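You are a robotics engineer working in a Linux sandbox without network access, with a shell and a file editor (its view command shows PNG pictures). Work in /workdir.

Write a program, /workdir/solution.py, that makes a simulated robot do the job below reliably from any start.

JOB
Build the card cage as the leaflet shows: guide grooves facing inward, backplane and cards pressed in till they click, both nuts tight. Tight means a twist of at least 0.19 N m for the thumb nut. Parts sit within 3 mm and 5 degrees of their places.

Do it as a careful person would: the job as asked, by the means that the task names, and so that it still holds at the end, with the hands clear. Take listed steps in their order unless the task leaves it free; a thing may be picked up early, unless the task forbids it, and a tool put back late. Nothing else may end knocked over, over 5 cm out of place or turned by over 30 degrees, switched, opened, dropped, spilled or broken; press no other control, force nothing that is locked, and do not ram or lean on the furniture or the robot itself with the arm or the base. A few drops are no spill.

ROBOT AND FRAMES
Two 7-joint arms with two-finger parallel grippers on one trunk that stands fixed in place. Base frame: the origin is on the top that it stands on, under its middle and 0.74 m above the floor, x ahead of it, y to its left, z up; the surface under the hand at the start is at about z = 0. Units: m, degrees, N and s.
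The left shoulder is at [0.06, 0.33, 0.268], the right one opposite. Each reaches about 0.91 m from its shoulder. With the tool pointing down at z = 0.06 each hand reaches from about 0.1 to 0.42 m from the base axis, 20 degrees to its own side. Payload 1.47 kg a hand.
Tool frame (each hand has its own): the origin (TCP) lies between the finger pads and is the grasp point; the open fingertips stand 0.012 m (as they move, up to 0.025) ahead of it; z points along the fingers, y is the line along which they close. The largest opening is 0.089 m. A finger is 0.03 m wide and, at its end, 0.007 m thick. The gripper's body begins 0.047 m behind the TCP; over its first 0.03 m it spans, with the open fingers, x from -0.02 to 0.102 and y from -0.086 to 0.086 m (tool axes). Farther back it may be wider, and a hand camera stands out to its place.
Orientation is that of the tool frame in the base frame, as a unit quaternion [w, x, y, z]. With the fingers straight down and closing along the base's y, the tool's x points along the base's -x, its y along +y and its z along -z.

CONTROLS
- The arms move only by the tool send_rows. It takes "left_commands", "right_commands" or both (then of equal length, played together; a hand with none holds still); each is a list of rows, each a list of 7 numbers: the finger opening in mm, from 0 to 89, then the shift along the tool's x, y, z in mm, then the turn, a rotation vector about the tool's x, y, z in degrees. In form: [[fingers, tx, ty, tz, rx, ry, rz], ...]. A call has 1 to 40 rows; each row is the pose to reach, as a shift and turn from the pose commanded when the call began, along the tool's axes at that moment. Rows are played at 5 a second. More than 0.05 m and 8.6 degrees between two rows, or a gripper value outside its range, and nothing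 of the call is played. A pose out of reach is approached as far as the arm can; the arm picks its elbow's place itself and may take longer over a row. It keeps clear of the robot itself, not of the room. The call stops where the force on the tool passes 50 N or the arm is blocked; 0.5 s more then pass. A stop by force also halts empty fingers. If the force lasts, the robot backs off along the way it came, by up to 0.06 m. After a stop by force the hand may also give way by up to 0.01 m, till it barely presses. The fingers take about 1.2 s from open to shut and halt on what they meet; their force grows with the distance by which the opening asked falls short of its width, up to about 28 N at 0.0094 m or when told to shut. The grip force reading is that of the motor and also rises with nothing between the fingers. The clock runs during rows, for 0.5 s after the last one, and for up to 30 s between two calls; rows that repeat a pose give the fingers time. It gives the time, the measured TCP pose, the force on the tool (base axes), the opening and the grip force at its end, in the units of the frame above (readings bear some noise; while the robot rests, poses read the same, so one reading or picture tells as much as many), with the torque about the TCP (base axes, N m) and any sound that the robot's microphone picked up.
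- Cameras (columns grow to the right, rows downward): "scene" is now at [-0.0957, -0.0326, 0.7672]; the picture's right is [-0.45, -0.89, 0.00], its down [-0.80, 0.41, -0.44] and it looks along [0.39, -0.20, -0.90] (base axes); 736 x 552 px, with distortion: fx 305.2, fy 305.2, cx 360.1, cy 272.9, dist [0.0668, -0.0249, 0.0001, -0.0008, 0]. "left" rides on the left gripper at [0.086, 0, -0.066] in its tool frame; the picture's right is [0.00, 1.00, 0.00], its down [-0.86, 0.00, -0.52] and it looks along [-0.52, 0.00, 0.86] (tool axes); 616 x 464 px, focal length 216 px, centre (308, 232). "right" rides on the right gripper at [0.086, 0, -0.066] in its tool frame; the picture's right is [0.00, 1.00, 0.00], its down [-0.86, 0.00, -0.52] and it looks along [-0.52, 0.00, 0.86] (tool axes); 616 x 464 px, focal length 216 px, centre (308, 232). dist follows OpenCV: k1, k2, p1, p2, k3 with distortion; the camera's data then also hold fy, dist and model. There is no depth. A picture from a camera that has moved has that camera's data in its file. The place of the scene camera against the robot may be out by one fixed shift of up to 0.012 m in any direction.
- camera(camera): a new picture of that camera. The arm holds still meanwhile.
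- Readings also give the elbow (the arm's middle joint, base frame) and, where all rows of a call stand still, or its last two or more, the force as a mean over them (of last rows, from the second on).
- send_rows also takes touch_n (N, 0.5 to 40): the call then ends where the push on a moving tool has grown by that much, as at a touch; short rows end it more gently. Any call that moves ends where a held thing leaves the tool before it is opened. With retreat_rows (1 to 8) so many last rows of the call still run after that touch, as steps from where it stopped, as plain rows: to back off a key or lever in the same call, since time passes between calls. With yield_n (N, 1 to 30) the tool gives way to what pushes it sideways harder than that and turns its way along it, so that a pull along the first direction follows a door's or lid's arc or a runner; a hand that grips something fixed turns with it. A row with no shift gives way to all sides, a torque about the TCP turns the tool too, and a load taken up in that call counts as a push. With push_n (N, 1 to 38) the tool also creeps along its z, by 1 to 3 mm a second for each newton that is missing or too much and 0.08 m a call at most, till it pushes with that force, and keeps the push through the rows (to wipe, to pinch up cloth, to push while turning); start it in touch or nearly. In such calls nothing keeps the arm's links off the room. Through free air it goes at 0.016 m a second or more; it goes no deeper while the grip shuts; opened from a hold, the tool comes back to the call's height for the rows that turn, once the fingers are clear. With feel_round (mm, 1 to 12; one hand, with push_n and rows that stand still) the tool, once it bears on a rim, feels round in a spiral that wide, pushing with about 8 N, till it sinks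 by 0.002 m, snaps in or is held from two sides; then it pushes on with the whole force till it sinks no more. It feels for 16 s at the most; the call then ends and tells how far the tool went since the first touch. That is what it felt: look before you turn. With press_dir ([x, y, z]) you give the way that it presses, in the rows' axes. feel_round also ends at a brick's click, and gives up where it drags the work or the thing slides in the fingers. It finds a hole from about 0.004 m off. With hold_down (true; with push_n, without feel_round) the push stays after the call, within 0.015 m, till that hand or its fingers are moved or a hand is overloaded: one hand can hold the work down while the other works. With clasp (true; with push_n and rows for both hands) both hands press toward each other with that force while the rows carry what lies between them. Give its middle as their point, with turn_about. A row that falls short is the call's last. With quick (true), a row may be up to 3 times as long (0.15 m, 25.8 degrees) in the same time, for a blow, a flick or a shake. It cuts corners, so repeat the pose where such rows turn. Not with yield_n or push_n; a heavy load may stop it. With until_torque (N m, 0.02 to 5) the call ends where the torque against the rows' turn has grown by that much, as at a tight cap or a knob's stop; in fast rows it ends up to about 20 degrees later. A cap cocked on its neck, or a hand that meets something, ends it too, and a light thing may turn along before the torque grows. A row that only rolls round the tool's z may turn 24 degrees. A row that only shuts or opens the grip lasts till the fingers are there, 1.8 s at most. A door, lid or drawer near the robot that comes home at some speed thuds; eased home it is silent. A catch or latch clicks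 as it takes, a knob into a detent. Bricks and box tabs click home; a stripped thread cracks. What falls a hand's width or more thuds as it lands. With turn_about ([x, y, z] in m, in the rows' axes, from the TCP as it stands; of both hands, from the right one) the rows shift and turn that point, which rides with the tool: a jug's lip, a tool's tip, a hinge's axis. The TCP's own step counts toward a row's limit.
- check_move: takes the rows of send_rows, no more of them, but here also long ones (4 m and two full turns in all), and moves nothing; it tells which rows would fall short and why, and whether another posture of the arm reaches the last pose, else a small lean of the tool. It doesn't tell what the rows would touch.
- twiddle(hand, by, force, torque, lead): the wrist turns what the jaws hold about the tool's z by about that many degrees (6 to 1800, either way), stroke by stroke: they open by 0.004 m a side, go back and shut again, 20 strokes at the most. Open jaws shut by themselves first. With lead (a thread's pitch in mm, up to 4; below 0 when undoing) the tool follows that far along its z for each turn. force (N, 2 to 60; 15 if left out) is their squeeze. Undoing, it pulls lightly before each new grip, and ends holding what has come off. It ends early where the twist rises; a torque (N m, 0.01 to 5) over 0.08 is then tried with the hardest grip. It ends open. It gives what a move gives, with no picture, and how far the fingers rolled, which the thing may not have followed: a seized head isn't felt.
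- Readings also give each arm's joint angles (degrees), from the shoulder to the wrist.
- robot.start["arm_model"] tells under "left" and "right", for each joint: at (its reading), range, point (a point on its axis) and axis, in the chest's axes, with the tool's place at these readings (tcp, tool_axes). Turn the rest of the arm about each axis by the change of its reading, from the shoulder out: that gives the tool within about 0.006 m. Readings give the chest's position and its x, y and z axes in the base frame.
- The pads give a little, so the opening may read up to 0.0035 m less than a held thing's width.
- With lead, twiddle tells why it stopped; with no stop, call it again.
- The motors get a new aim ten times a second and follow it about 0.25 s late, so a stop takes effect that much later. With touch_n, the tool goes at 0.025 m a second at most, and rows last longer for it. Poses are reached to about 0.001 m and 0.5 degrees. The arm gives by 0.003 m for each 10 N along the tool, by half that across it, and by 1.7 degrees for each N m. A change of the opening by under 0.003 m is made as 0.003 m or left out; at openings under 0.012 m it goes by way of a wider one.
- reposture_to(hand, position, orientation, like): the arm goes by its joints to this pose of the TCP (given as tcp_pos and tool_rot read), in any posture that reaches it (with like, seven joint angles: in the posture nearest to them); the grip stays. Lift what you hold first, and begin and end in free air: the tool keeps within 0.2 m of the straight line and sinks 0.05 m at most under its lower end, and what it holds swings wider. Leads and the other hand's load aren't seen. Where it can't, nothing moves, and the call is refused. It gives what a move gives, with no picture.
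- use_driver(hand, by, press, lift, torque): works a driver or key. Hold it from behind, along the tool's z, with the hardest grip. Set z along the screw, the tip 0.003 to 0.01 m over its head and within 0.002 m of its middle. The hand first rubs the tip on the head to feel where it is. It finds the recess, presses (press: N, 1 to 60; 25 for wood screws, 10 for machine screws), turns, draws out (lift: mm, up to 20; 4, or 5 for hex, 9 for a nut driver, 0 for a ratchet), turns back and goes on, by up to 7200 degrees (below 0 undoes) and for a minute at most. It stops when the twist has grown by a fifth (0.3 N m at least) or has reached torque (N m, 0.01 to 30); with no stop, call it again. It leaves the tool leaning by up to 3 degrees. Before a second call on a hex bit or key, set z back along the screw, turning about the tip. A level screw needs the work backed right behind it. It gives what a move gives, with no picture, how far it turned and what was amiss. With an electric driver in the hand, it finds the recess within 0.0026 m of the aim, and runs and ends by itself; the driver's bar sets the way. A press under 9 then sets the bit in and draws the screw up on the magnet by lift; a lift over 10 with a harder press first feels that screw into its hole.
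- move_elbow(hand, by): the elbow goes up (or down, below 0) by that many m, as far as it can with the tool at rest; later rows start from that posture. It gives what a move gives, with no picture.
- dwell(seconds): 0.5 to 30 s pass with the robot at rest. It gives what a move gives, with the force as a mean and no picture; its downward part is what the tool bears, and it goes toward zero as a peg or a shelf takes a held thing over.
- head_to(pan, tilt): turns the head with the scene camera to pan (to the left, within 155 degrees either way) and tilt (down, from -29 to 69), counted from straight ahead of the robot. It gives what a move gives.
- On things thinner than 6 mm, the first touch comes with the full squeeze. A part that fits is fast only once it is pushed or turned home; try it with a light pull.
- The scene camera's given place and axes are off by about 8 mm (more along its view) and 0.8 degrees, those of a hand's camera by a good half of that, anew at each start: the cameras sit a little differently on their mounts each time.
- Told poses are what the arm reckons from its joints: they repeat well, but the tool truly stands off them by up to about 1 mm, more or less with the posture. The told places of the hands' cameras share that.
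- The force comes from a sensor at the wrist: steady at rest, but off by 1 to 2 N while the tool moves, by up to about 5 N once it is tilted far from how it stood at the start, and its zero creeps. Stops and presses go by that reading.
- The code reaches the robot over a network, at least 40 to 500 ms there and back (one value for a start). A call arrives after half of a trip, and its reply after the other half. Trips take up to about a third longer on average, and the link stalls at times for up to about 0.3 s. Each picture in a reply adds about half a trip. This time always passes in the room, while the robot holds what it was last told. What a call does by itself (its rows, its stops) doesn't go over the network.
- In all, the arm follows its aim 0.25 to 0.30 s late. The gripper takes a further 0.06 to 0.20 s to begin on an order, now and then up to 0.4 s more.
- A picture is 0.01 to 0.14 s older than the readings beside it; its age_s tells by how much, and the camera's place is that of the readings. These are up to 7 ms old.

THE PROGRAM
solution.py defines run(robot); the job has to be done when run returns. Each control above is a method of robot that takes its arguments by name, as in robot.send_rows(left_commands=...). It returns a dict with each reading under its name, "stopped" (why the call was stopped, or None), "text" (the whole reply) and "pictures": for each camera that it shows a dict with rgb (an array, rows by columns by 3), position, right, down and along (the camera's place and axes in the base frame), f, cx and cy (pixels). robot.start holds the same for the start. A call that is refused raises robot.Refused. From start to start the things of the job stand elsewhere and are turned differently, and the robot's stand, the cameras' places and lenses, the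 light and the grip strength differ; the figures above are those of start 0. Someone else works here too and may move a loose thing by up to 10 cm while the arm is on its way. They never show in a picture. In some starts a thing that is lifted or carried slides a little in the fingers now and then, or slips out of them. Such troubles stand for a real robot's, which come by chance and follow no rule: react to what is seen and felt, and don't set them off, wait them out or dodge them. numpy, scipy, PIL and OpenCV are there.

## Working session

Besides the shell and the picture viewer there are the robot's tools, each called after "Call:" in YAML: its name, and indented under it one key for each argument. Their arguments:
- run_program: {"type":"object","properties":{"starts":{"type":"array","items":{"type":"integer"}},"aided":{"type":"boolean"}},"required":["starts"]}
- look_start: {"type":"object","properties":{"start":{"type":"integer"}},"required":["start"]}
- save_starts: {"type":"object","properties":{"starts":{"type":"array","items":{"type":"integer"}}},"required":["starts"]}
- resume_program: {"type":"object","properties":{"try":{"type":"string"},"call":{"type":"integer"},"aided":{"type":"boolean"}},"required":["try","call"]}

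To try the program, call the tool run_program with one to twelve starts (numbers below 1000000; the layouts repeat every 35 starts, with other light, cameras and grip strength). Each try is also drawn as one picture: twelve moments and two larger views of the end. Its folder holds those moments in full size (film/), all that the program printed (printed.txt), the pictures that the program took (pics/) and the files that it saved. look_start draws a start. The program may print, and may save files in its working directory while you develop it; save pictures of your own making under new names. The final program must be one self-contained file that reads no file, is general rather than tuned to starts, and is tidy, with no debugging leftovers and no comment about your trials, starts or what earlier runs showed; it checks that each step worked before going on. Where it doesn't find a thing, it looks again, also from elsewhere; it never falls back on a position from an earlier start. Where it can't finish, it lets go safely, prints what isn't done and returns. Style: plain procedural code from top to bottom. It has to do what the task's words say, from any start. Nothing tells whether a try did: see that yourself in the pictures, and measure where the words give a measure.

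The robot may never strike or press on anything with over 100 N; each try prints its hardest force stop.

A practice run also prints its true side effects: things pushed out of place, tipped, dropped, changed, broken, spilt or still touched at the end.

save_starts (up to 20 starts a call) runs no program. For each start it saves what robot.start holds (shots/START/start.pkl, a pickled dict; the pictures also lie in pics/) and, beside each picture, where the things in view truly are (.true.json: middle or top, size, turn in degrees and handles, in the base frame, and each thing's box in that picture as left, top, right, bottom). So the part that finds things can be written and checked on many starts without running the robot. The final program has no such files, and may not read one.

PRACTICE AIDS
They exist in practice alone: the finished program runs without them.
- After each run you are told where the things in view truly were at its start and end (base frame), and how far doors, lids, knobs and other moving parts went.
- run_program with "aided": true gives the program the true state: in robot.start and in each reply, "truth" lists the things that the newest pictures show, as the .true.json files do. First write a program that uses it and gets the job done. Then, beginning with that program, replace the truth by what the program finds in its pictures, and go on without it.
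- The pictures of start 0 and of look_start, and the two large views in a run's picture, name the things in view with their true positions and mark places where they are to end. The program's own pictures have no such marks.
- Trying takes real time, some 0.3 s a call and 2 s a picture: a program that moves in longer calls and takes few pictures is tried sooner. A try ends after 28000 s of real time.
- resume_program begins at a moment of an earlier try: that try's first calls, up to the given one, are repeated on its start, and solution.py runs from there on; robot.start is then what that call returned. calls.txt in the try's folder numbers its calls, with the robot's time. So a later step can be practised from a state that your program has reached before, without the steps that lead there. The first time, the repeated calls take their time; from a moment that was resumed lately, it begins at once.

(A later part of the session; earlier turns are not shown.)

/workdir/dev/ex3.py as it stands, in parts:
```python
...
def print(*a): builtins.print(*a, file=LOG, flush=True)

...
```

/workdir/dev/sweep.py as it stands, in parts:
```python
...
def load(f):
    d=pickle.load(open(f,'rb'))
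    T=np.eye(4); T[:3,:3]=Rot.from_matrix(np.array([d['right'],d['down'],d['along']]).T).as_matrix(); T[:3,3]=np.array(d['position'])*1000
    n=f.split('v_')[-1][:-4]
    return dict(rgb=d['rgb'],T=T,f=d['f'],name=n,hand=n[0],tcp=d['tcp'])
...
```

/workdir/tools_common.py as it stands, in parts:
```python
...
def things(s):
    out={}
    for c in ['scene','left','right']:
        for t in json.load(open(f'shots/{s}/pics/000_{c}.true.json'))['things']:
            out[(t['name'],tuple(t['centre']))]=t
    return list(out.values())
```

View /workdir/start0/pics/000_scene.png

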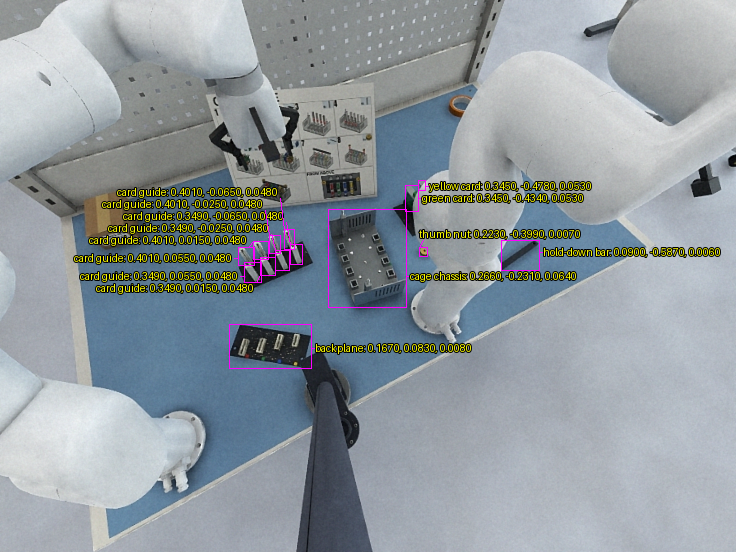

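```bash
cd /workdir; cat dev/pfit.py dev/fit_cage.py dev/fit_rest.py tools_common.py
```

```text
import sys; sys.path.insert(0,'/workdir/dev')
from sweep import *
for f in ('src/a_geom','src/b_shape','dev/vis0'): exec(open(f'/workdir/{f}.py').read())
def gmask(v):
    m=np.zeros((464,616),np.uint8)
    if 'low' in v['name']: cv2.fillPoly(m,[np.array([[80,464],[130,390],[235,330],[270,250],[345,250],[380,330],[490,390],[540,464]])],1)
    else:
        pl=np.array([[0,464],[0,420],[110,350],[180,262],[215,262],[245,300],[240,395],[308,395],[308,464]]); cv2.fillPoly(m,[pl],1); cv2.fillPoly(m,[pl*[-1,1]+[616,0]],1)
    return m
def pfit(V,make,par,poses,D,sched=(3,2,2,1.5,1,1,0.8,0.8),freeD=True,fixed=(),vsig=(0.3,0.3,0.3,0.05,0.05,0.05),psig=(5,5,0.5,0.05,0.05,3),verbose=True,freeF=False):
    """V views, make(par)->shape; poses: dict hand->pose; D: dict hand->mount correction (pose)"""
    names=[k for k in par if k not in fixed]; hands=sorted(poses); par0=dict(par)
    for v in V:
        v.setdefault('img',cv2.GaussianBlur(v['rgb'].astype(np.float32),(0,0),0.5)); v.setdefault('mask',gmask(v)); v.setdefault('e',np.zeros(6))
    p0={h:poses[h].copy() for h in hands}
    n=len(names); N=n+12*len(hands)+6*len(V)+1
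    for reach in sched:
        sh=make(par); dsh=[]
        for k in names:
            s2=make({**par,k:par[k]+1e-3})
            if len(s2['point'])!=len(sh['point']): s2=make({**par,k:par[k]-1e-3}); dsh.append((-(s2['point']-sh['point'])*1e3,-(s2['radius']-sh['radius'])*1e3))
            else: dsh.append(((s2['point']-sh['point'])*1e3,(s2['radius']-sh['radius'])*1e3))
        H=np.zeros((N,N)); b=np.zeros(N); allr=[]
        for vi,v in enumerate(V):
            h=v['hand']; hi=hands.index(h); Tco=inv(v['T']@D[h]@pose(*v['e']))@poses[h]; v['Tco']=Tco
            idx,P=visible(sh,Tco,v['mask'])
            if len(idx)==0: continue
            X,uv,nn=sides(Tco,P,sh['along'][idx]); d,st=find_edges(v['img'],uv,nn,sh['shade'][idx],reach)
            v['dbg']=(uv,nn,d,st)
            w=np.minimum(st/20,1)/(1+(d/(0.6*reach))**2)**2
            g=np.c_[nn*F/X[:,2:],-(nn*(uv-CENTRE)).sum(1)/X[:,2]]; go=g@Tco[:3,:3]
            side=unit(np.cross(sh['along'][idx],unit(inv(Tco)[:3,3]-P)))
            J=np.zeros((len(idx),N))
            for j,(dp,dr) in enumerate(dsh): J[:,j]=(go*(dp[idx]+dr[idx,None]*side)).sum(1)
            o=n+12*hi; J[:,o:o+6]=np.c_[go,np.radians(np.cross(P,go))]; Jc=-np.c_[g,np.radians(np.cross(X,g))]; J[:,o+6:o+12]=Jc
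            o=n+12*len(hands)+6*vi; J[:,o:o+6]=Jc
            J[:,-1]=(nn*(uv-CENTRE)).sum(1)/F
            H+=J.T@(J*w[:,None]); b+=J.T@(w*d); allr.append(d[st>10])
        sig=np.r_[np.full(n,3.0),np.tile(np.r_[psig,np.array([5,5,5,.4,.4,.4]) if freeD else np.full(6,1e-4)],len(hands)),np.tile(vsig,len(V)),2 if freeF else 1e-4]
        cur=np.r_[[par[k]-par0[k] for k in names],np.concatenate([np.r_[twist(inv(p0[h])@poses[h]),twist(D[h])*freeD] for h in hands]),np.concatenate([v['e'] for v in V]),0]
        C=np.linalg.inv(H+np.diag(sig**-2.)); x=C@(b-cur/sig**2)
        for j,k in enumerate(names): par[k]+=x[j]
        for hi,h in enumerate(hands):
            o=n+12*hi; poses[h]=poses[h]@pose(*x[o:o+6]); D[h]=D[h]@pose(*x[o+6:o+12])
        for vi,v in enumerate(V): o=n+12*len(hands)+6*vi; v['e']=v['e']+x[o:o+6]
    if verbose:
        print('median |r|',np.median(abs(np.concatenate(allr))).round(3),'dF',x[-1].round(2))
        print(' '.join(f'{k}={par[k]:.2f}({np.sqrt(C[j,j]):.2f})' for j,k in enumerate(names)))
        for h in hands: print(h,'pose',twist(poses[h]),'D',twist(D[h]))
        print('view err std',np.std([v['e'] for v in V],0))
def overlay(v,s=3,crop=None):
    uv,nn,d,st=v['dbg']; im=cv2.resize(v['rgb'][:,:,::-1],None,fx=s,fy=s,interpolation=cv2.INTER_CUBIC)
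    for u,dd,t in zip(uv,d,st): cv2.circle(im,tuple(((u+0.5)*s*16-8).astype(int)),12,(0,255,0) if t>8 and abs(dd)<0.6 else (0,0,255),-1,cv2.LINE_AA,4)
    lo=np.maximum(uv.min(0)-8,0)*s; hi=(uv.max(0)+8)*s
    return im[int(lo[1]):int(hi[1]),int(lo[0]):int(hi[0])][::-1,::-1].copy()
def stack(rows):
    rs=[]
    for r in rows:
        H=max(i.shape[0] for i in r); rs.append(np.hstack([cv2.copyMakeBorder(i,0,H-i.shape[0]+3,0,3,0) for i in r]))
    W=max(i.shape[1] for i in rs); return np.vstack([cv2.copyMakeBorder(i,0,0,0,W-i.shape[1],0) for i in rs])
from pfit import *
R='/workdir/runs/006_start9/'
V=[load(f) for f in sorted(glob.glob(R+'v_?_spin*.pkl')+glob.glob(R+'v_l_cage*.pkl'))]
par=dict(dz=11,dr=4,d1x=40,d1y=28,d2x=84,d2y=20,sx1=20,sx2=60,sy=52,sz=27,sw=20,sd=18,hw=15,hd=13,hz=25.3,floor=6,wx=112,wo=115,wy=67.6,wz=83,v0=-50,vp=10,vw=4,vz0=28,vz1=68,px=104,py=30,pw=14,pd=14,pz=101,tx=104,ty=30,tr=3,tz=128,mw=18,my=-64.5)
def make(p):
    p=type('P',(),p); E=[];B=[box(0,0,0,p.floor,2*p.wo,2*p.wy)]
    for x,y in [(0,0),(p.d2x,p.d2y),(-p.d2x,p.d2y)]+[(a*p.d1x,b*p.d1y) for a in (1,-1) for b in (1,-1)]: E+=disc(x,y,p.dz,p.dr,1)
    for x in (-p.sx2,-p.sx1,p.sx1,p.sx2):
        for y in (-p.sy,p.sy):
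            E+=lid(x,y,p.sz,p.sw,p.sd,1)+lid(x,y,p.hz,p.hw,p.hd,-1); B.append(box(x,y,p.floor,p.hz-0.5,p.sw,p.sd))
    for s in (1,-1):
        w=box(s*(p.wx+p.wo)/2,0,0,p.wz,p.wo-p.wx,2*p.wy); E+=outline(w); B.append(w)
        for k in range(7):
            y=p.v0+k*p.vp
            E+=patch(0,-s,s*p.wx,y-p.vw/2,y+p.vw/2,p.vz0,p.vz1,-1)+patch(0,s,s*p.wo,y-p.vw/2,y+p.vw/2,p.vz0,p.vz1,-1)
        b=box(s*p.px,p.py,p.floor,p.pz,p.pw,p.pd); B.append(b); E+=lid(s*p.px,p.py,p.pz,p.pw,p.pd)+[e for e in outline(box(s*p.px,p.py,p.wz,p.pz,p.pw,p.pd)) if e[0][2]!=e[1][2]]
        E+=rod(s*p.tx,p.ty,p.pz+4,p.tz-3,p.tr,1)+disc(s*p.tx,p.ty,p.tz,p.tr-0.6,1); B.append(box(s*p.tx,p.ty,p.pz,p.tz-1,4,4))
    E+=[e for e in outline(B[0]) if abs(e[0][0]-e[1][0])>100 and e[0][2]>1]
    return shape(E,B)
if __name__=='__main__':
    D={h:pose(*x) for h,x in pickle.load(open('/tmp/D.pkl','rb')).items()}
    poses={h:pose(374,145,0,rz=-101)@pose(1.1,-0.8,0,rz=0.25) for h in 'lr'}
    pfit(V,make,par,poses,D,fixed=("mw","my","vz0"),psig=(5,5,1,0.05,0.05,3),freeF=True)
    pickle.dump(D,open('/workdir/dev/D9.pkl','wb'))
    n={v['name']:v for v in V}
    cv2.imwrite('/workdir/pics/a.png',stack([[overlay(n['l_cagelow0'],2),overlay(n['l_cage7'],2)],[overlay(n['r_spin2'],2.5),overlay(n['l_spin3'],2.5)]]))
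from pfit import *
R='/workdir/runs/006_start9/'
D=pickle.load(open('/workdir/dev/D9.pkl','rb'))
def L(p): return [load(f) for f in sorted(glob.glob(R+p))]
def bp(p):
    p=type('P',(),p); b=box(0,0,0,p.t,p.L,p.W); E=outline(b,-1); B=[b]
    for x,y in zip((-p.x2,-p.x1,p.x1,p.x2),(p.y0,p.y1,p.y2,p.y3)):
        c=box(x,y,p.t,p.h,p.cw,p.cl); B.append(c); E+=outline(c,1)+lid(x,y,p.sz,p.sw,p.sl,-1)
    for k in range(4): E+=lid(p.mx+40*k,p.my,p.t,p.mw,p.ml)
    for s in (1,-1): E+=disc(s*p.hx,p.hy,p.t,p.hr)
    return shape(E,B)
V=L('v_l_bp*.pkl'); print('backplane')
pfit(V,bp,dict(t=1.6,L=184,W=78,x1=20,x2=60,y0=-16,y1=-6,y2=8,y3=18,h=15,cw=12,cl=36,sz=13.6,sw=2.6,sl=29,mx=-48,my=-34,mw=7,ml=7,hx=84,hy=-20,hr=3),{'l':pose(278,569,0.5,rz=-154)},dict(D),freeD=False,fixed=('t',),psig=(5,5,1,.1,.1,3))
o1=overlay(V[1],2)
def gd(p):
    p=type('P',(),p); b=box(0,0,0,p.t,p.L,p.W); E=outline(b,-1); B=[b]
    for x in (-p.x2,-p.x1,p.x1,p.x2):
        for s in (1,-1):
            c=box(x,s*p.y,p.sz,p.h,p.w,p.d); B+=[c,box(x,s*p.y,p.t,p.sz,20,18)]; E+=outline(c,1)
    for s in (1,-1): E+=disc(s*p.hx,0,p.hz,p.hr,1)
    return shape(E,B)
V=L('v_l_guide*.pkl'); print('guides')
pfit(V,gd,dict(t=4,L=186,W=78,x1=20,x2=60,y=26,sz=17,h=92,w=14,d=12,hx=88,hz=4.5,hr=3),{'l':pose(374,394,0.5,rz=-90)},dict(D),freeD=False,fixed=('t',),psig=(5,5,1,.1,.1,3))
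o2=overlay(V[6],2)
def cd(p):
    p=type('P',(),p); b=box(0,0,0,p.t,p.L,p.W); E=outline(b,-1); B=[b]
    for x in (-p.x2,-p.x1,p.x1,p.x2):
        pl=box(x,0,p.pz0,p.pz,p.pw,p.pl); hd=box(x,p.hy,p.pz,p.h,p.hw,p.hl); bd=box(x,0,26,p.pz0,1.6,p.bl); wl=box(x,0,4,p.wz,p.ww,p.wl)
        B+=[pl,hd,bd,wl]; E+=outline(pl)+outline(hd)+lid(x,p.my,p.pz,p.mw,p.ml)+[e for e in outline(bd) if e[0][2]!=e[1][2]]+outline(wl,-1)
    for s in (1,-1): E+=disc(s*p.hx,0,p.hz,p.hr,1)
    return shape(E,B)
V=L('v_r_card*.pkl'); print('cards')
pfit(V,cd,dict(t=4,L=208,W=116,x1=22,x2=66,pz0=80.5,pz=83,pw=20,pl=108,hy=0,h=101,hw=12,hl=34,bl=100,wz=26,ww=9,wl=108,my=-40,mw=14,ml=16,hx=97,hz=4.5,hr=3),{'r':pose(345,-100,0,rz=-90)},dict(D),freeD=False,fixed=('t',),psig=(5,5,1,.1,.1,3),sched=(4,3,3,2,2,1.5,1,1,.8))
o3=overlay(V[8],2)
def nut(p):
    p=type('P',(),p); return shape(disc(0,0,p.h,p.r)+disc(0,0,p.h,p.hr,-1)+rod(0,0,1,p.h-1,p.r),[],1.5)
V=L('v_r_nut*.pkl'); print('nut')
pfit(V,nut,dict(h=14,r=12.3,hr=3),{'r':pose(307,-319,0)},dict(D),freeD=False,psig=(5,5,.2,.1,.1,.1))
o4=overlay(V[1],4)
def bar(p):
    p=type('P',(),p); b=box(0,0,0,p.h,p.L,p.W); return shape(outline(b,-1)+disc(p.hx,0,p.h,p.hr)+disc(-p.hx,0,p.h,p.hr),[b])
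V=L('v_r_bar*.pkl'); print('bar')
pfit(V,bar,dict(h=12,L=228,W=16,hx=104,hr=4),{'r':pose(111,-35,0,rz=-88)},dict(D),freeD=False,psig=(5,5,.2,.1,.1,3))
o5=overlay(V[0],2)
cv2.imwrite('/workdir/pics/a.png',stack([[o1,o2],[o3,o4],[o5,overlay(V[3],1.5)]]))
import json,pickle,glob,numpy as np
def things(s):
    out={}
    for c in ['scene','left','right']:
        for t in json.load(open(f'shots/{s}/pics/000_{c}.true.json'))['things']:
            out[(t['name'],tuple(t['centre']))]=t
    return list(out.values())
```

```bash
cd /workdir; cat shots/9/pics/000_scene.true.json | head -c 1500; echo; python3 - <<'E'
import json,glob,pickle,numpy as np
for s in range(35):
    T={}
    for f in glob.glob(f'shots/{s}/**/*.true.json',recursive=True):
        d=json.load(open(f))
        d=d if isinstance(d,list) else d.get('things',d)
        for t in d:
            T[(t['name'],tuple(t.get('middle',t.get('top'))))]=t
    out={}
    for (n,p),t in T.items(): out.setdefault(n,[]).append((p,t.get('turn',t.get('turn_deg'))))
    def f(n):
        if n not in out: return '      -       '
        P=np.array([p for p,_ in out[n]]).mean(0)*1000
        return f'{P[0]:4.0f},{P[1]:5.0f},{out[n][0][1]!s:>4}'
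    print(s,'C',f('cage chassis'),'| B',f('backplane'),'| G',f('card guide'),'| red',f('red card'),'| bar',f('hold-down bar'),'| N',[(round(p[0]*1000),round(p[1]*1000)) for p,_ in out.get('thumb nut',[])])
E
```

```text
{"time_s": 0.0, "things": [{"name": "cage chassis", "centre": [0.374, 0.145, 0.064], "size": [0.23, 0.136, 0.128], "yaw": -101.0, "tilt": 0, "foot_top_z": [0.0, 0.128], "box": [304, 196, 405, 281]}, {"name": "card guide", "centre": [0.349, 0.455, 0.048], "size": [0.014, 0.012, 0.088], "yaw": 90.0, "tilt": 0, "foot_top_z": [0.004, 0.092], "box": [236, 207, 252, 229]}, {"name": "card guide", "centre": [0.349, 0.415, 0.048], "size": [0.014, 0.012, 0.088], "yaw": 90.0, "tilt": 0, "foot_top_z": [0.004, 0.092], "box": [251, 211, 265, 232]}, {"name": "card guide", "centre": [0.349, 0.375, 0.048], "size": [0.014, 0.012, 0.088], "yaw": 90.0, "tilt": 0, "foot_top_z": [0.004, 0.092], "box": [265, 214, 278, 235]}, {"name": "card guide", "centre": [0.349, 0.335, 0.048], "size": [0.014, 0.012, 0.088], "yaw": 90.0, "tilt": 0, "foot_top_z": [0.004, 0.092], "box": [279, 217, 291, 238]}, {"name": "card guide", "centre": [0.401, 0.455, 0.048], "size": [0.014, 0.012, 0.088], "yaw": -90.0, "tilt": 0, "foot_top_z": [0.004, 0.092], "box": [244, 193, 259, 213]}, {"name": "card guide", "centre": [0.401, 0.415, 0.048], "size": [0.014, 0.012, 0.088], "yaw": -90.0, "tilt": 0, "foot_top_z": [0.004, 0.092], "box": [258, 196, 271, 216]}, {"name": "card guide", "centre": [0.401, 0.375, 0.048], "size": [0.014, 0.012, 0.088], "yaw": -90.0, "tilt": 0, "foot_top_z": [0.004, 0.092], "box": [272, 199, 284, 220]}, {"name": "card guide", "centre": [0.401, 0.335, 0.048], "size": [0.014, 0.012, 0.088], "yaw": -90.0, Traceback (most recent call last):
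  File "<stdin>", line 8, in <module>
TypeError: 'NoneType' object is not iterable
```

```bash
cd /workdir; python3 - <<'E'
from tools_common import *
for s in range(35):
    out={}
    for t in things(s): out.setdefault(t['name'],[]).append(t)
    def f(n):
        if n not in out: return '      -       '
        P=np.array([t['centre'] for t in out[n]]).mean(0)*1000
        return f'{P[0]:4.0f},{P[1]:5.0f},{out[n][0]["yaw"]:5.0f}'
    print(f'{s:2}','C',f('cage chassis'),'|B',f('backplane'),'|G',f('card guide'),'|red',f('red card'),'|bar',f('hold-down bar'),'|N',[(round(t['centre'][0]*1000),round(t['centre'][1]*1000)) for t in out.get('thumb nut',[])])
print(set(t['name'] for s in range(35) for t in things(s)))
E
ls runs/006_start9 | head -100 | tr '\n' ' '
```

```text
 0 C  266, -231,   -9 |B  167,   83, -126 |G  375,   -5,   90 |red       -        |bar   90, -587,   98 |N [(223, -399), (194, -501)]
 1 C  308,  248,   -6 |B  170,  558, -130 |G  375,  495,   90 |red  345,  -22,  -90 |bar  289, -246,  179 |N [(111, 12)]
 2 C  223, -367,   84 |B  147, -117,  -40 |G  375, -105,   90 |red  345, -622,  -90 |bar  134, -665,  175 |N [(464, -669), (145, -829)]
 3 C  260, -100,  -90 |B  132,  140, -123 |G  325,  145,   90 |red  295, -372,  -90 |bar  130, -132,  -86 |N [(416, -340)]
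 4 C  315,  162,  -94 |B  173,  223,  -94 |G  375,  395,   90 |red  345, -122,  -90 |bar  113, -149,  116 |N [(216, -221)]
 5 C  278,  325,   76 |B  173,  597,  -66 |G  375,  595,   90 |red  345,   78,  -90 |bar   93,  109,   -9 |N [(388, -80)]
 6 C  413, -290,   37 |B  187, -213,   -1 |G  269,  -21,  135 |red  613, -408,  -45 |bar  467, -624, -172 |N [(622, -650)]
 7 C  327,  171,    4 |B  220,  499,    5 |G  375,  445,   90 |red  345,  -72,  -90 |bar   92,   96,  -84 |N [(264, -198)]
 8 C  359, -268,  -24 |B  127, -123, -164 |G  269,  -21,  135 |red  613, -408,  -45 |bar  364, -610,  124 |N [(815, -455)]
 9 C  374,  145, -101 |B  279,  570, -154 |G  375,  395,   90 |red  345, -122,  -90 |bar  111,  -35,  -88 |N [(307, -319)]
10 C  273,  115,  -17 |B  210,  346,   72 |G  375,  295,   90 |red  345, -222,  -90 |bar  221, -342,  -87 |N [(114, -125)]
11 C  195,  -39, -165 |B  146,  166, -159 |G  375,  195,   90 |red  345, -322,  -90 |bar  195, -351, -123 |N [(483, -298)]
12 C  266, -124,  -17 |B  173,  103,  119 |G  375,   95,   90 |red  345, -422,  -90 |bar  550, -584,   72 |N [(199, -318)]
13 C  308,  259,  130 |B   91,  501,   84 |G  375,  495,   90 |red  345,  -22,  -90 |bar  301, -131,  165 |N [(315, -206)]
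14 C  280,  337,   -3 |B  124,  523,  141 |G  375,  595,   90 |red  345,   78,  -90 |bar  176,  132, -118 |N [(272, -90)]
15 C  230,  165,  178 |B  116,  462,  166 |G  325,  445,   90 |red  295,  -72,  -90 |bar   43,  -84,    3 |N [(120, 6)]
16 C  231, -158, -155 |B  158,   91, -106 |G  375,   95,   90 |red  345, -422,  -90 |bar  218, -596,  -82 |N [(507, -460)]
17 C  271,  201,   -8 |B  407,  493,   33 |G  544,  297,   45 |red  158,  -47, -135 |bar   10,  172,  -55 |N [(44, -143)]
18 C  382,  127,   93 |B  178,  474, -103 |G  375,  395,   90 |red  345, -122,  -90 |bar  121,   66,  -87 |N [(450, -83)]
19 C  275, -268,   22 |B  145,  -11,  -85 |G  375,   -5,   90 |red  345, -522,  -90 |bar  102, -560, -178 |N [(201, -447)]
20 C  263,   60,  -91 |B  385,  515,  148 |G  375,  345,   90 |red  345, -172,  -90 |bar  112,  143,   60 |N [(241, -314)]
21 C  349,  252,   45 |B  176,  459,    3 |G  375,  495,   90 |red  345,  -22,  -90 |bar  381, -137,   -2 |N [(89, -144)]
22 C  341,  116,  145 |B  203,  375, -107 |G  375,  395,   90 |red  345, -122,  -90 |bar  131, -142, -166 |N [(277, -272)]
23 C  339,   24,   16 |B   77,  173, -158 |G  375,  295,   90 |red  345, -222,  -90 |bar  215, -234,  -85 |N [(504, -356)]
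24 C  314,  303,   12 |B  141,  511, -137 |G  375,  495,   90 |red  345,  -22,  -90 |bar  143,   92,  127 |N [(434, 164)]
25 C  326,   55,  -91 |B  202,  366,  -70 |G  375,  295,   90 |red  345, -222,  -90 |bar  154,  -56,  116 |N [(288, -357)]
26 C  274, -224,   50 |B  120, -101, -147 |G  198,   50,  135 |red  543, -337,  -45 |bar  304, -492,  -42 |N [(692, -195)]
27 C  343,  253,  -87 |B  192,  499,  127 |G  375,  495,   90 |red  345,  -22,  -90 |bar  186,  233,  -98 |N [(287, -226)]
28 C  285,  216, -158 |B  153,  460, -174 |G  375,  495,   90 |red  345,  -22,  -90 |bar  261, -196,   11 |N [(187, -53)]
29 C  343,  264,  166 |B  160,  473,  -80 |G  375,  495,   90 |red  345,  -22,  -90 |bar   99,  -27,  -97 |N [(156, 73)]
30 C  451, -251, -123 |B  152, -197,  142 |G  269,  -21,  135 |red  613, -408,  -45 |bar  364, -527,  118 |N [(742, -405)]
31 C  319, -413,  -85 |B  178, -201, -106 |G  269,  -21,  135 |red  613, -408,  -45 |bar  668, -610,  -36 |N [(521, -485)]
32 C  317,  222,  160 |B  190,  533,   59 |G  375,  495,   90 |red  345,  -22,  -90 |bar  184, -169,   71 |N [(397, -191)]
33 C  350,  204,  125 |B  348,  643,   37 |G  375,  445,   90 |red  345,  -72,  -90 |bar  179, -199,  -23 |N [(84, 149)]
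34 C  225, -155,   37 |B  142,   92,  -66 |G  375,   95,   90 |red  345, -422,  -90 |bar  161, -543,   71 |N [(284, -616)]
{'card guide', 'cage chassis', 'green card', 'hold-down bar', 'thumb nut', 'red card', 'backplane', 'yellow card', 'blue card'}
calls.txt film film.png log.txt pics printed.txt solution.py v_l_bp0.pkl v_l_bp0.png v_l_bp1.pkl v_l_bp1.png v_l_bp2.pkl v_l_bp2.png v_l_bp3.pkl v_l_bp3.png v_l_bp4.pkl v_l_bp4.png v_l_bp5.pkl v_l_bp5.png v_l_bp6.pkl v_l_bp6.png v_l_bp7.pkl v_l_bp7.png v_l_bp8.pkl v_l_bp8.png v_l_cage0.pkl v_l_cage0.png v_l_cage1.pkl v_l_cage1.png v_l_cage2.pkl v_l_cage2.png v_l_cage3.pkl v_l_cage3.png v_l_cage4.pkl v_l_cage4.png v_l_cage5.pkl v_l_cage5.png v_l_cage6.pkl v_l_cage6.png v_l_cage7.pkl v_l_cage7.png v_l_cagelow0.pkl v_l_cagelow0.png v_l_cagelow1.pkl v_l_cagelow1.png v_l_cagelow3.pkl v_l_cagelow3.png v_l_guide0.pkl v_l_guide0.png v_l_guide1.pkl v_l_guide1.png v_l_guide2.pkl v_l_guide2.png v_l_guide3.pkl v_l_guide3.png v_l_guide4.pkl v_l_guide4.png v_l_guide5.pkl v_l_guide5.png v_l_guide6.pkl v_l_guide6.png v_l_guide7.pkl v_l_guide7.png v_l_guide8.pkl v_l_guide8.png v_l_guide9.pkl v_l_guide9.png v_l_self_12.pkl v_l_self_12.png v_l_self_30.pkl v_l_self_30.png v_l_self_89.pkl v_l_self_89.png v_l_spin0.pkl v_l_spin0.png v_l_spin1.pkl v_l_spin1.png v_l_spin2.pkl v_l_spin2.png v_l_spin3.pkl v_l_spin3.png v_l_spin4.pkl v_l_spin4.png v_l_spin5.pkl v_l_spin5.png v_l_spin6.pkl v_l_spin6.png v_r_bar0.pkl v_r_bar0.png v_r_bar1.pkl v_r_bar1.png v_r_bar2.pkl v_r_bar2.png v_r_bar3.pkl v_r_bar3.png v_r_card0.pkl v_r_card0.png v_r_card1.pkl v_r_card1.png v_r_card10.pkl 
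```

```bash
cd /workdir; R=runs/006_start9; python3 dev/mont.py pics/a.png 3 1 $R/v_l_cage7.png $R/v_l_guide6.png $R/v_l_bp1.png $R/v_r_card8.png $R/v_r_nut1.png $R/v_l_self_12.png; cat dev/sweep.py dev/mont.py; ls $R | grep -c pkl; ls $R | grep grip
```

```text
import pickle,glob,numpy as np,cv2
from scipy.spatial.transform import Rotation as Rot
np.set_printoptions(precision=2,suppress=True,linewidth=170)
def load(f):
    d=pickle.load(open(f,'rb'))
    T=np.eye(4); T[:3,:3]=Rot.from_matrix(np.array([d['right'],d['down'],d['along']]).T).as_matrix(); T[:3,3]=np.array(d['position'])*1000
    n=f.split('v_')[-1][:-4]
    return dict(rgb=d['rgb'],T=T,f=d['f'],name=n,hand=n[0],tcp=d['tcp'])
def se3(x):
    T=np.eye(4); T[:3,:3]=Rot.from_rotvec(np.radians(x[3:])).as_matrix(); T[:3,3]=x[:3]; return T
def proj(Tco,P,f=216.1):
    Q=P@Tco[:3,:3].T+Tco[:3,3]; return Q[...,:2]/Q[...,2:]*f+[307.5,231.5]
def rect(v,Tco,axis,val,ur,vr,s):
    u=np.arange(ur[0],ur[1],1/s); w=np.arange(vr[1],vr[0],-1/s); U,W=np.meshgrid(u,w)
    P={2:(U,W,U*0+val),1:(U,U*0+val,W),0:(U*0+val,U,W)}[axis]
    uv=proj(Tco,np.stack(P,-1)).astype(np.float32)
    return cv2.remap(v['rgb'],uv[...,0],uv[...,1],cv2.INTER_CUBIC)[:,:,::-1].copy()
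def grid(im,ur,vr,s,step=10,name=''):
    for u in range(int(np.ceil(ur[0]/step))*step,int(ur[1]),step):
        x=int(round((u-ur[0])*s)); cv2.line(im,(x,0),(x,8),(0,0,255)); cv2.putText(im,str(u),(x-8,20),0,0.35,(0,0,255))
        for w in range(int(np.ceil(vr[0]/step))*step,int(vr[1]),step): cv2.circle(im,(x,int(round((vr[1]-w)*s))),1,(0,0,255),-1)
    for w in range(int(np.ceil(vr[0]/step))*step,int(vr[1]),step):
        y=int(round((vr[1]-w)*s)); cv2.putText(im,str(w),(2,y+4),0,0.35,(0,0,255))
    cv2.putText(im,name,(30,im.shape[0]-6),0,0.5,(0,255,255))
    return im
import sys,cv2,numpy as np
# mont.py out cols scale [rot] [crop=x0,y0,x1,y1] files...
a=sys.argv[1:]; out=a.pop(0); cols=int(a.pop(0)); sc=float(a.pop(0)); rot=False; crop=None
if a[0]=='rot': rot=True; a.pop(0)
if a[0].startswith('crop='): crop=[int(x) for x in a.pop(0)[5:].split(',')]
ims=[]
for f in a:
    im=cv2.imread(f)
    if crop: im=im[crop[1]:crop[3],crop[0]:crop[2]]
    if rot: im=im[::-1,::-1]
    im=cv2.resize(im,None,fx=sc,fy=sc,interpolation=cv2.INTER_CUBIC if sc>=1 else cv2.INTER_AREA)
    cv2.putText(im,f.split('/')[-1][:-4],(5,18),0,0.55,(0,0,255),1); ims.append(im)
H=max(i.shape[0] for i in ims); W=max(i.shape[1] for i in ims)
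ims=[cv2.copyMakeBorder(i,0,H-i.shape[0],0,W-i.shape[1],0) for i in ims]
while len(ims)%cols: ims.append(np.zeros_like(ims[0]))
cv2.imwrite(out,np.vstack([np.hstack(ims[i:i+cols]) for i in range(0,len(ims),cols)]))
72
v_r_grip0_12.pkl
v_r_grip0_12.png
v_r_grip0_30.pkl
v_r_grip0_30.png
v_r_grip0_89.pkl
v_r_grip0_89.png
v_r_grip1_12.pkl
v_r_grip1_12.png
v_r_grip1_30.pkl
v_r_grip1_30.png
v_r_grip1_89.pkl
v_r_grip1_89.png
```

View /workdir/pics/a.png

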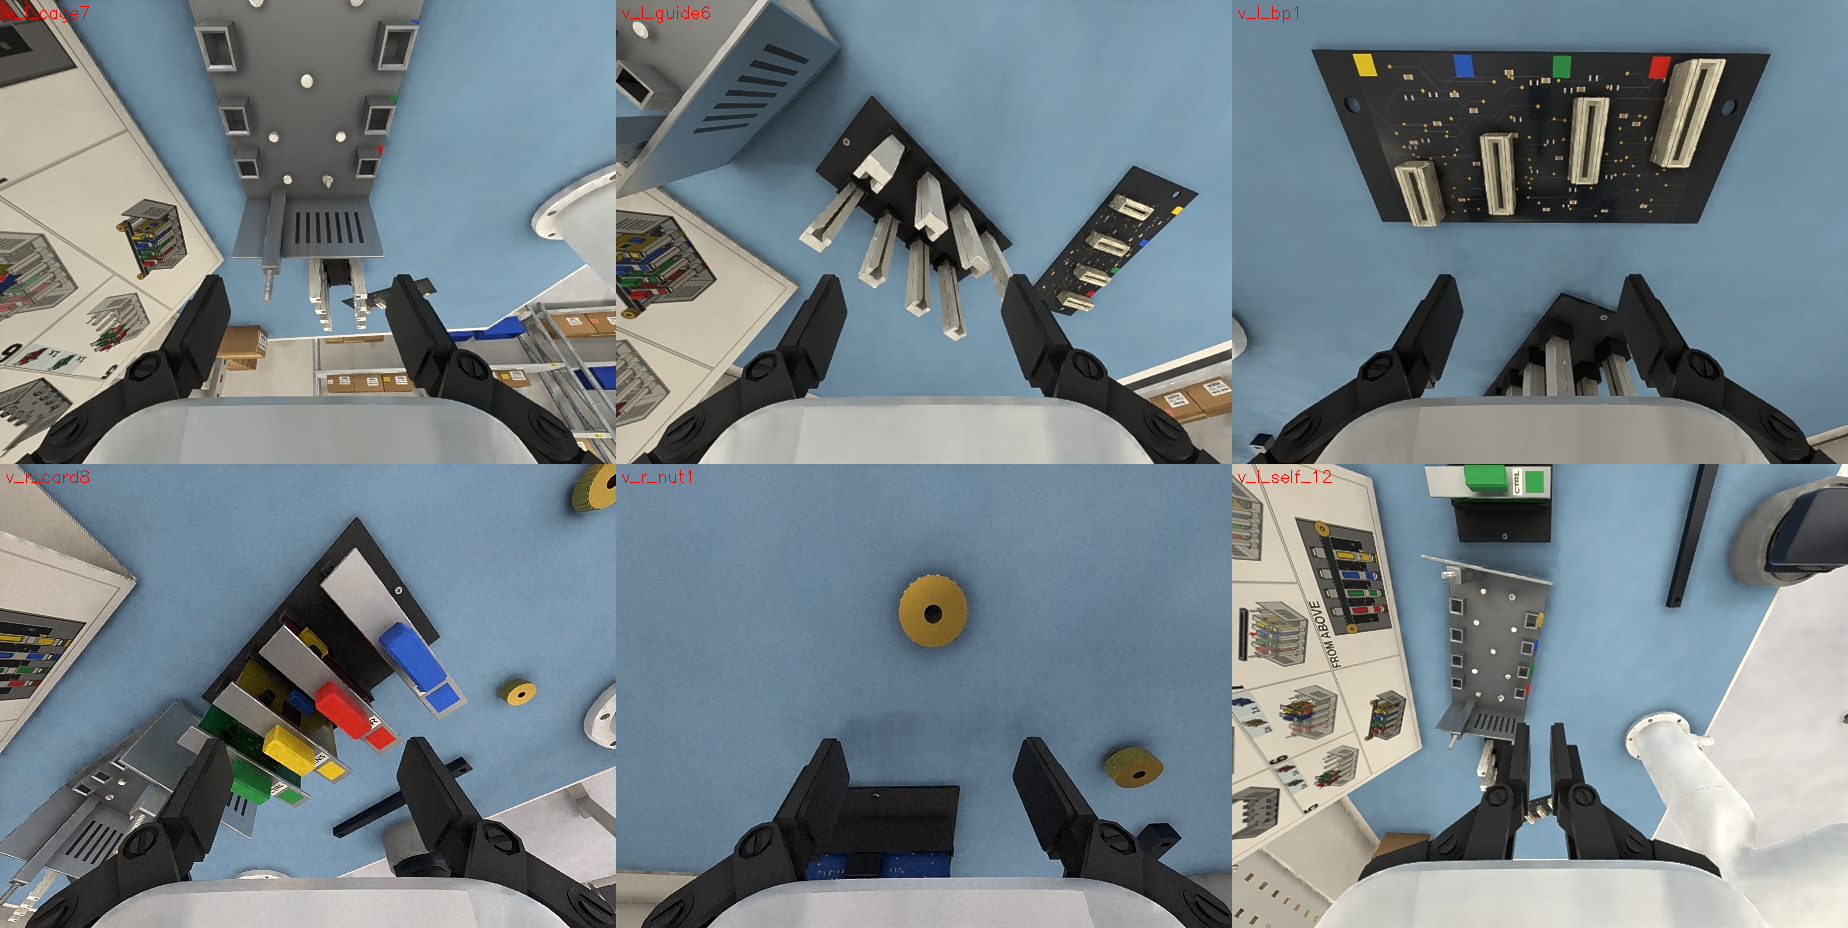

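```bash
cd /workdir/dev; sed -i 's/for x,y in zip((-p.x2,-p.x1,p.x1,p.x2),(p.y0,p.y1,p.y2,p.y3)):/for x,y,l in zip((-p.x2,-p.x1,p.x1,p.x2),(p.y0,p.y1,p.y2,p.y3),(p.l0,p.l1,p.l2,p.l3)):/; s/c=box(x,y,p.t,p.h,p.cw,p.cl); B.append(c); E+=outline(c,1)+lid(x,y,p.sz,p.sw,p.sl,-1)/c=box(x,y,p.t,p.h,p.cw,l); B.append(c); E+=outline(c,1)+lid(x,y,p.sz,p.sw,l-p.sl,-1)/; s/cw=12,cl=36,sz=13.6,sw=2.6,sl=29/cw=12,l0=39,l1=34,l2=36,l3=30,sz=13.6,sw=2.6,sl=7/' fit_rest.py; python3 fit_rest.py; cd ..; R=runs/006_start9; python3 dev/mont.py pics/b.png 3 1 $R/v_r_grip0_12.png $R/v_r_grip0_30.png $R/v_r_grip0_89.png $R/v_r_grip1_12.png $R/v_r_grip1_30.png $R/v_r_grip1_89.png; cat dev/ex3.py | head -60
```

```text
backplane
median |r| 0.133 dF 0.0
L=183.65(0.20) W=77.60(0.09) x1=19.99(0.03) x2=60.00(0.07) y0=-15.96(0.07) y1=-5.98(0.07) y2=9.04(0.07) y3=19.01(0.07) h=14.56(0.09) cw=12.03(0.06) l0=38.04(0.13) l1=34.11(0.14) l2=36.02(0.13) l3=30.01(0.13) sz=13.07(0.21) sw=2.41(0.08) sl=5.36(0.28) mx=-47.91(0.06) my=-33.98(0.07) mw=7.37(0.11) ml=7.27(0.11) hx=83.84(0.12) hy=-19.91(0.09) hr=3.19(0.06)
l pose [ 278.36  569.17   -0.31   -0.15    0.09 -154.14] D [-0.62  0.37 -8.    0.48  0.24  0.1 ]
view err std [0.07 0.11 0.16 0.01 0.   0.01]
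guides
median |r| 0.167 dF -0.0
L=189.23(0.23) W=79.33(0.12) x1=20.02(0.03) x2=59.91(0.07) y=25.84(0.03) sz=15.20(0.17) h=92.13(0.15) w=14.04(0.05) d=12.06(0.04) hx=89.03(0.14) hz=4.94(0.21) hr=2.77(0.07)
l pose [374.04 394.24  -1.35  -0.07   0.09 -90.  ] D [-0.62  0.37 -8.    0.48  0.24  0.1 ]
view err std [0.1  0.16 0.09 0.02 0.01 0.01]
cards
median |r| 0.228 dF -0.0
L=202.81(0.19) W=116.98(0.12) x1=21.90(0.03) x2=65.78(0.06) pz0=82.49(0.13) pz=85.41(0.12) pw=19.45(0.05) pl=107.10(0.13) hy=0.00(0.06) h=100.55(0.14) hw=12.35(0.07) hl=33.39(0.08) bl=99.62(0.11) wz=28.09(0.28) ww=8.93(0.16) wl=106.82(0.19) my=-39.90(0.07) mw=14.08(0.08) ml=16.01(0.10) hx=95.72(0.14) hz=4.90(0.31) hr=2.69(0.09)
r pose [ 344.49 -100.2    -1.38   -0.02    0.08  -89.65] D [-4.39 -0.29  1.52 -0.16  0.3   0.24]
view err std [0.32 0.23 0.31 0.03 0.03 0.01]
nut
median |r| 0.143 dF -0.0
h=12.44(0.40) r=12.47(0.06) hr=3.25(0.06)
r pose [ 306.17 -319.14   -0.01    0.     -0.01    0.  ] D [-4.39 -0.29  1.52 -0.16  0.3   0.24]
view err std [0.19 0.04 0.02 0.   0.01 0.  ]
bar
median |r| 0.083 dF -0.0
h=10.83(0.23) L=226.71(0.45) W=15.89(0.12) hx=103.78(0.22) hr=3.67(0.09)
r pose [111.22 -34.58  -0.18   0.01  -0.01 -87.18] D [-4.39 -0.29  1.52 -0.16  0.3   0.24]
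view err std [0.15 0.05 0.04 0.01 0.01 0.01]

import builtins
LOG = open('log.txt', 'w')
def print(*a): builtins.print(*a, file=LOG, flush=True)

def at(c, yaw, u, v):
    a = np.radians(yaw); return np.array([c[0] + u * np.cos(a) - v * np.sin(a), c[1] + u * np.sin(a) + v * np.cos(a)])

def view(h, xy, z, yaw, name, pitch=0, gap=89, top=0.2):
    R = down(yaw, pitch)
    p0, R0 = S['cmd'][h]
    if p0[2] < top: goto(h, [p0[0], p0[1], top])
    q = planar(h, [*xy, max(z, top)], R)
    if q is None or abs(q[6]) > 170 or repost(h, [*xy, max(z, top)], R) is None:
        print('skip', name); return
    if z < top or gap != S['gap'][h]: goto(h, [*xy, z], R, gap=gap)
    snap(h, name)

def run(robot):
    init(robot)
    repost('right', [0.2, -0.6, 0.3], down(120))
    C, cy = (0.374, 0.145), -101
    for h in ('left', 'right'):
        head = np.degrees(np.arctan2(*(np.array(C) - SH[h][:2])[::-1]))
        repost(h, [*C, 0.16], down(head + 180 - 135))
        for k in range(7):
            goto(h, [*C, 0.16], down(head + 180 - 135 + 45 * k)); snap(h, f'{h[0]}_spin{k}')
        if h == 'left':
            for k, (u, v, z, yw, pt) in enumerate([(0, 0.15, 0.16, 90, 0), (0, -0.15, 0.16, -90, 0), (0, -0.02, 0.16, 90, -25), (0, 0.02, 0.16, -90, -25), (0.17, 0.03, 0.15, 0, 0), (-0.17, 0.03, 0.15, 180, 0), (0.06, 0, 0.15, 0, -20), (-0.06, 0, 0.15, 180, -20)]):
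                view(h, at(C, cy, u, v), z, cy + yw, f'l_cage{k}', pt)
            for k, (u, v, yw) in enumerate([(0, 0.0, 90), (0, -0.0, -90), (0, 0.1, 90), (0, -0.1, -90)]):
                if k != 2: view(h, at(C, cy, u, v), 0.07 if k < 2 else 0.05, cy + yw, f'l_cagelow{k}', gap=10)
            goto(h, S['cmd'][h][0] * [1, 1, 0] + [0, 0, 0.2]); goto(h, S['cmd'][h][0], gap=89)
            G = (0.375, 0.395)
            for k, (u, v, z, yw, pt) in enumerate([(0, 0, 0.12, 180, 0), (-0.06, 0, 0.115, 180, 0), (0, 0, 0.12, 90, 0), (0, 0.08, 0.115, 90, 0), (0, 0, 0.12, -90, 0), (0, -0.08, 0.115, -90, 0), (0, 0, 0.12, 45, 0), (0, 0, 0.12, -135, 0), (0.04, 0, 0.13, 180, -30), (0.0, 0.05, 0.13, -90, -30)]):
                view(h, at(G, 0, u, v), z, yw, f'l_guide{k}', pt)
            B, by = (0.279, 0.570), -154
            for k, (u, v, z, yw) in enumerate([(0, 0, 0.04, 90), (0, 0.07, 0.04, 90), (0, 0, 0.04, -90), (0, -0.07, 0.04, -90), (0, 0, 0.04, 0), (0.06, 0, 0.04, 0), (0, 0, 0.06, 45), (0, 0, 0.06, -45), (0, 0, 0.1, 135)]):
                view(h, at(B, by, u, v), z, by + yw, f'l_bp{k}')
            goto(h, S['cmd'][h][0] * [1, 1, 0] + [0, 0, 0.25])
            repost('left', [0.2, 0.6, 0.3], down(-120))
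        else:
            K = (0.345, -0.10)
            for k, (u, v, z, yw, pt) in enumerate([(0, 0, 0.125, 180, 0), (-0.07, 0, 0.125, 180, 0), (0, 0, 0.125, 90, 0), (0, -0.1, 0.125, 90, 0), (0, 0, 0.125, -90, 0), (0, 0.1, 0.15, -90, 0), (0, 0, 0.125, 0, 0), (0, 0, 0.125, -45, 0), (0, 0, 0.125, 135, 0), (0.06, 0, 0.14, 180, -30), (0.0, -0.12, 0.1, 90, -35)]):
                view(h, at(K, 0, u, v), z, yw, f'r_card{k}', pt)
            N = (0.307, -0.319)
            for k, (u, v, z, yw) in enumerate([(0, 0, 0.04, 180), (0, 0.07, 0.03, 90), (0, -0.07, 0.03, -90), (0.02, 0, 0.04, -90)]):
                view(h, at(N, 0, u, v), z, yw, f'r_nut{k}')
            A = (0.111, -0.035)
            for k, (u, v, z, yw) in enumerate([(0, 0, 0.06, 180), (0.02, 0, 0.12, -135), (0.02, 0, 0.12, 135), (0.02, 0.0, 0.05, -90)]):
                view(h, at(A, 0, u, v), z, yw, f'r_bar{k}')
            goto(h, S['cmd'][h][0] * [1, 1, 0] + [0, 0, 0.25])
    # each gripper as the other hand sees it
    repost('right', [0.30, -0.06, 0.33], down(90, -50) @ np.eye(3), like=planar('right', [0.30, -0.06, 0.33], down(100, -50)) * 1.0)
    for k, yw in enumerate([90, 180]):
        repost('left', [0.30, 0.12, 0.27], down(yw))
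        for g in (89, 30, 12):
            goto('left', S['cmd']['left'][0], gap=g); goto('left', S['cmd']['left'][0]); snap('right', f'r_grip{k}_{g}')
            if k == 0: snap('left', f'l_self_{g}')
```

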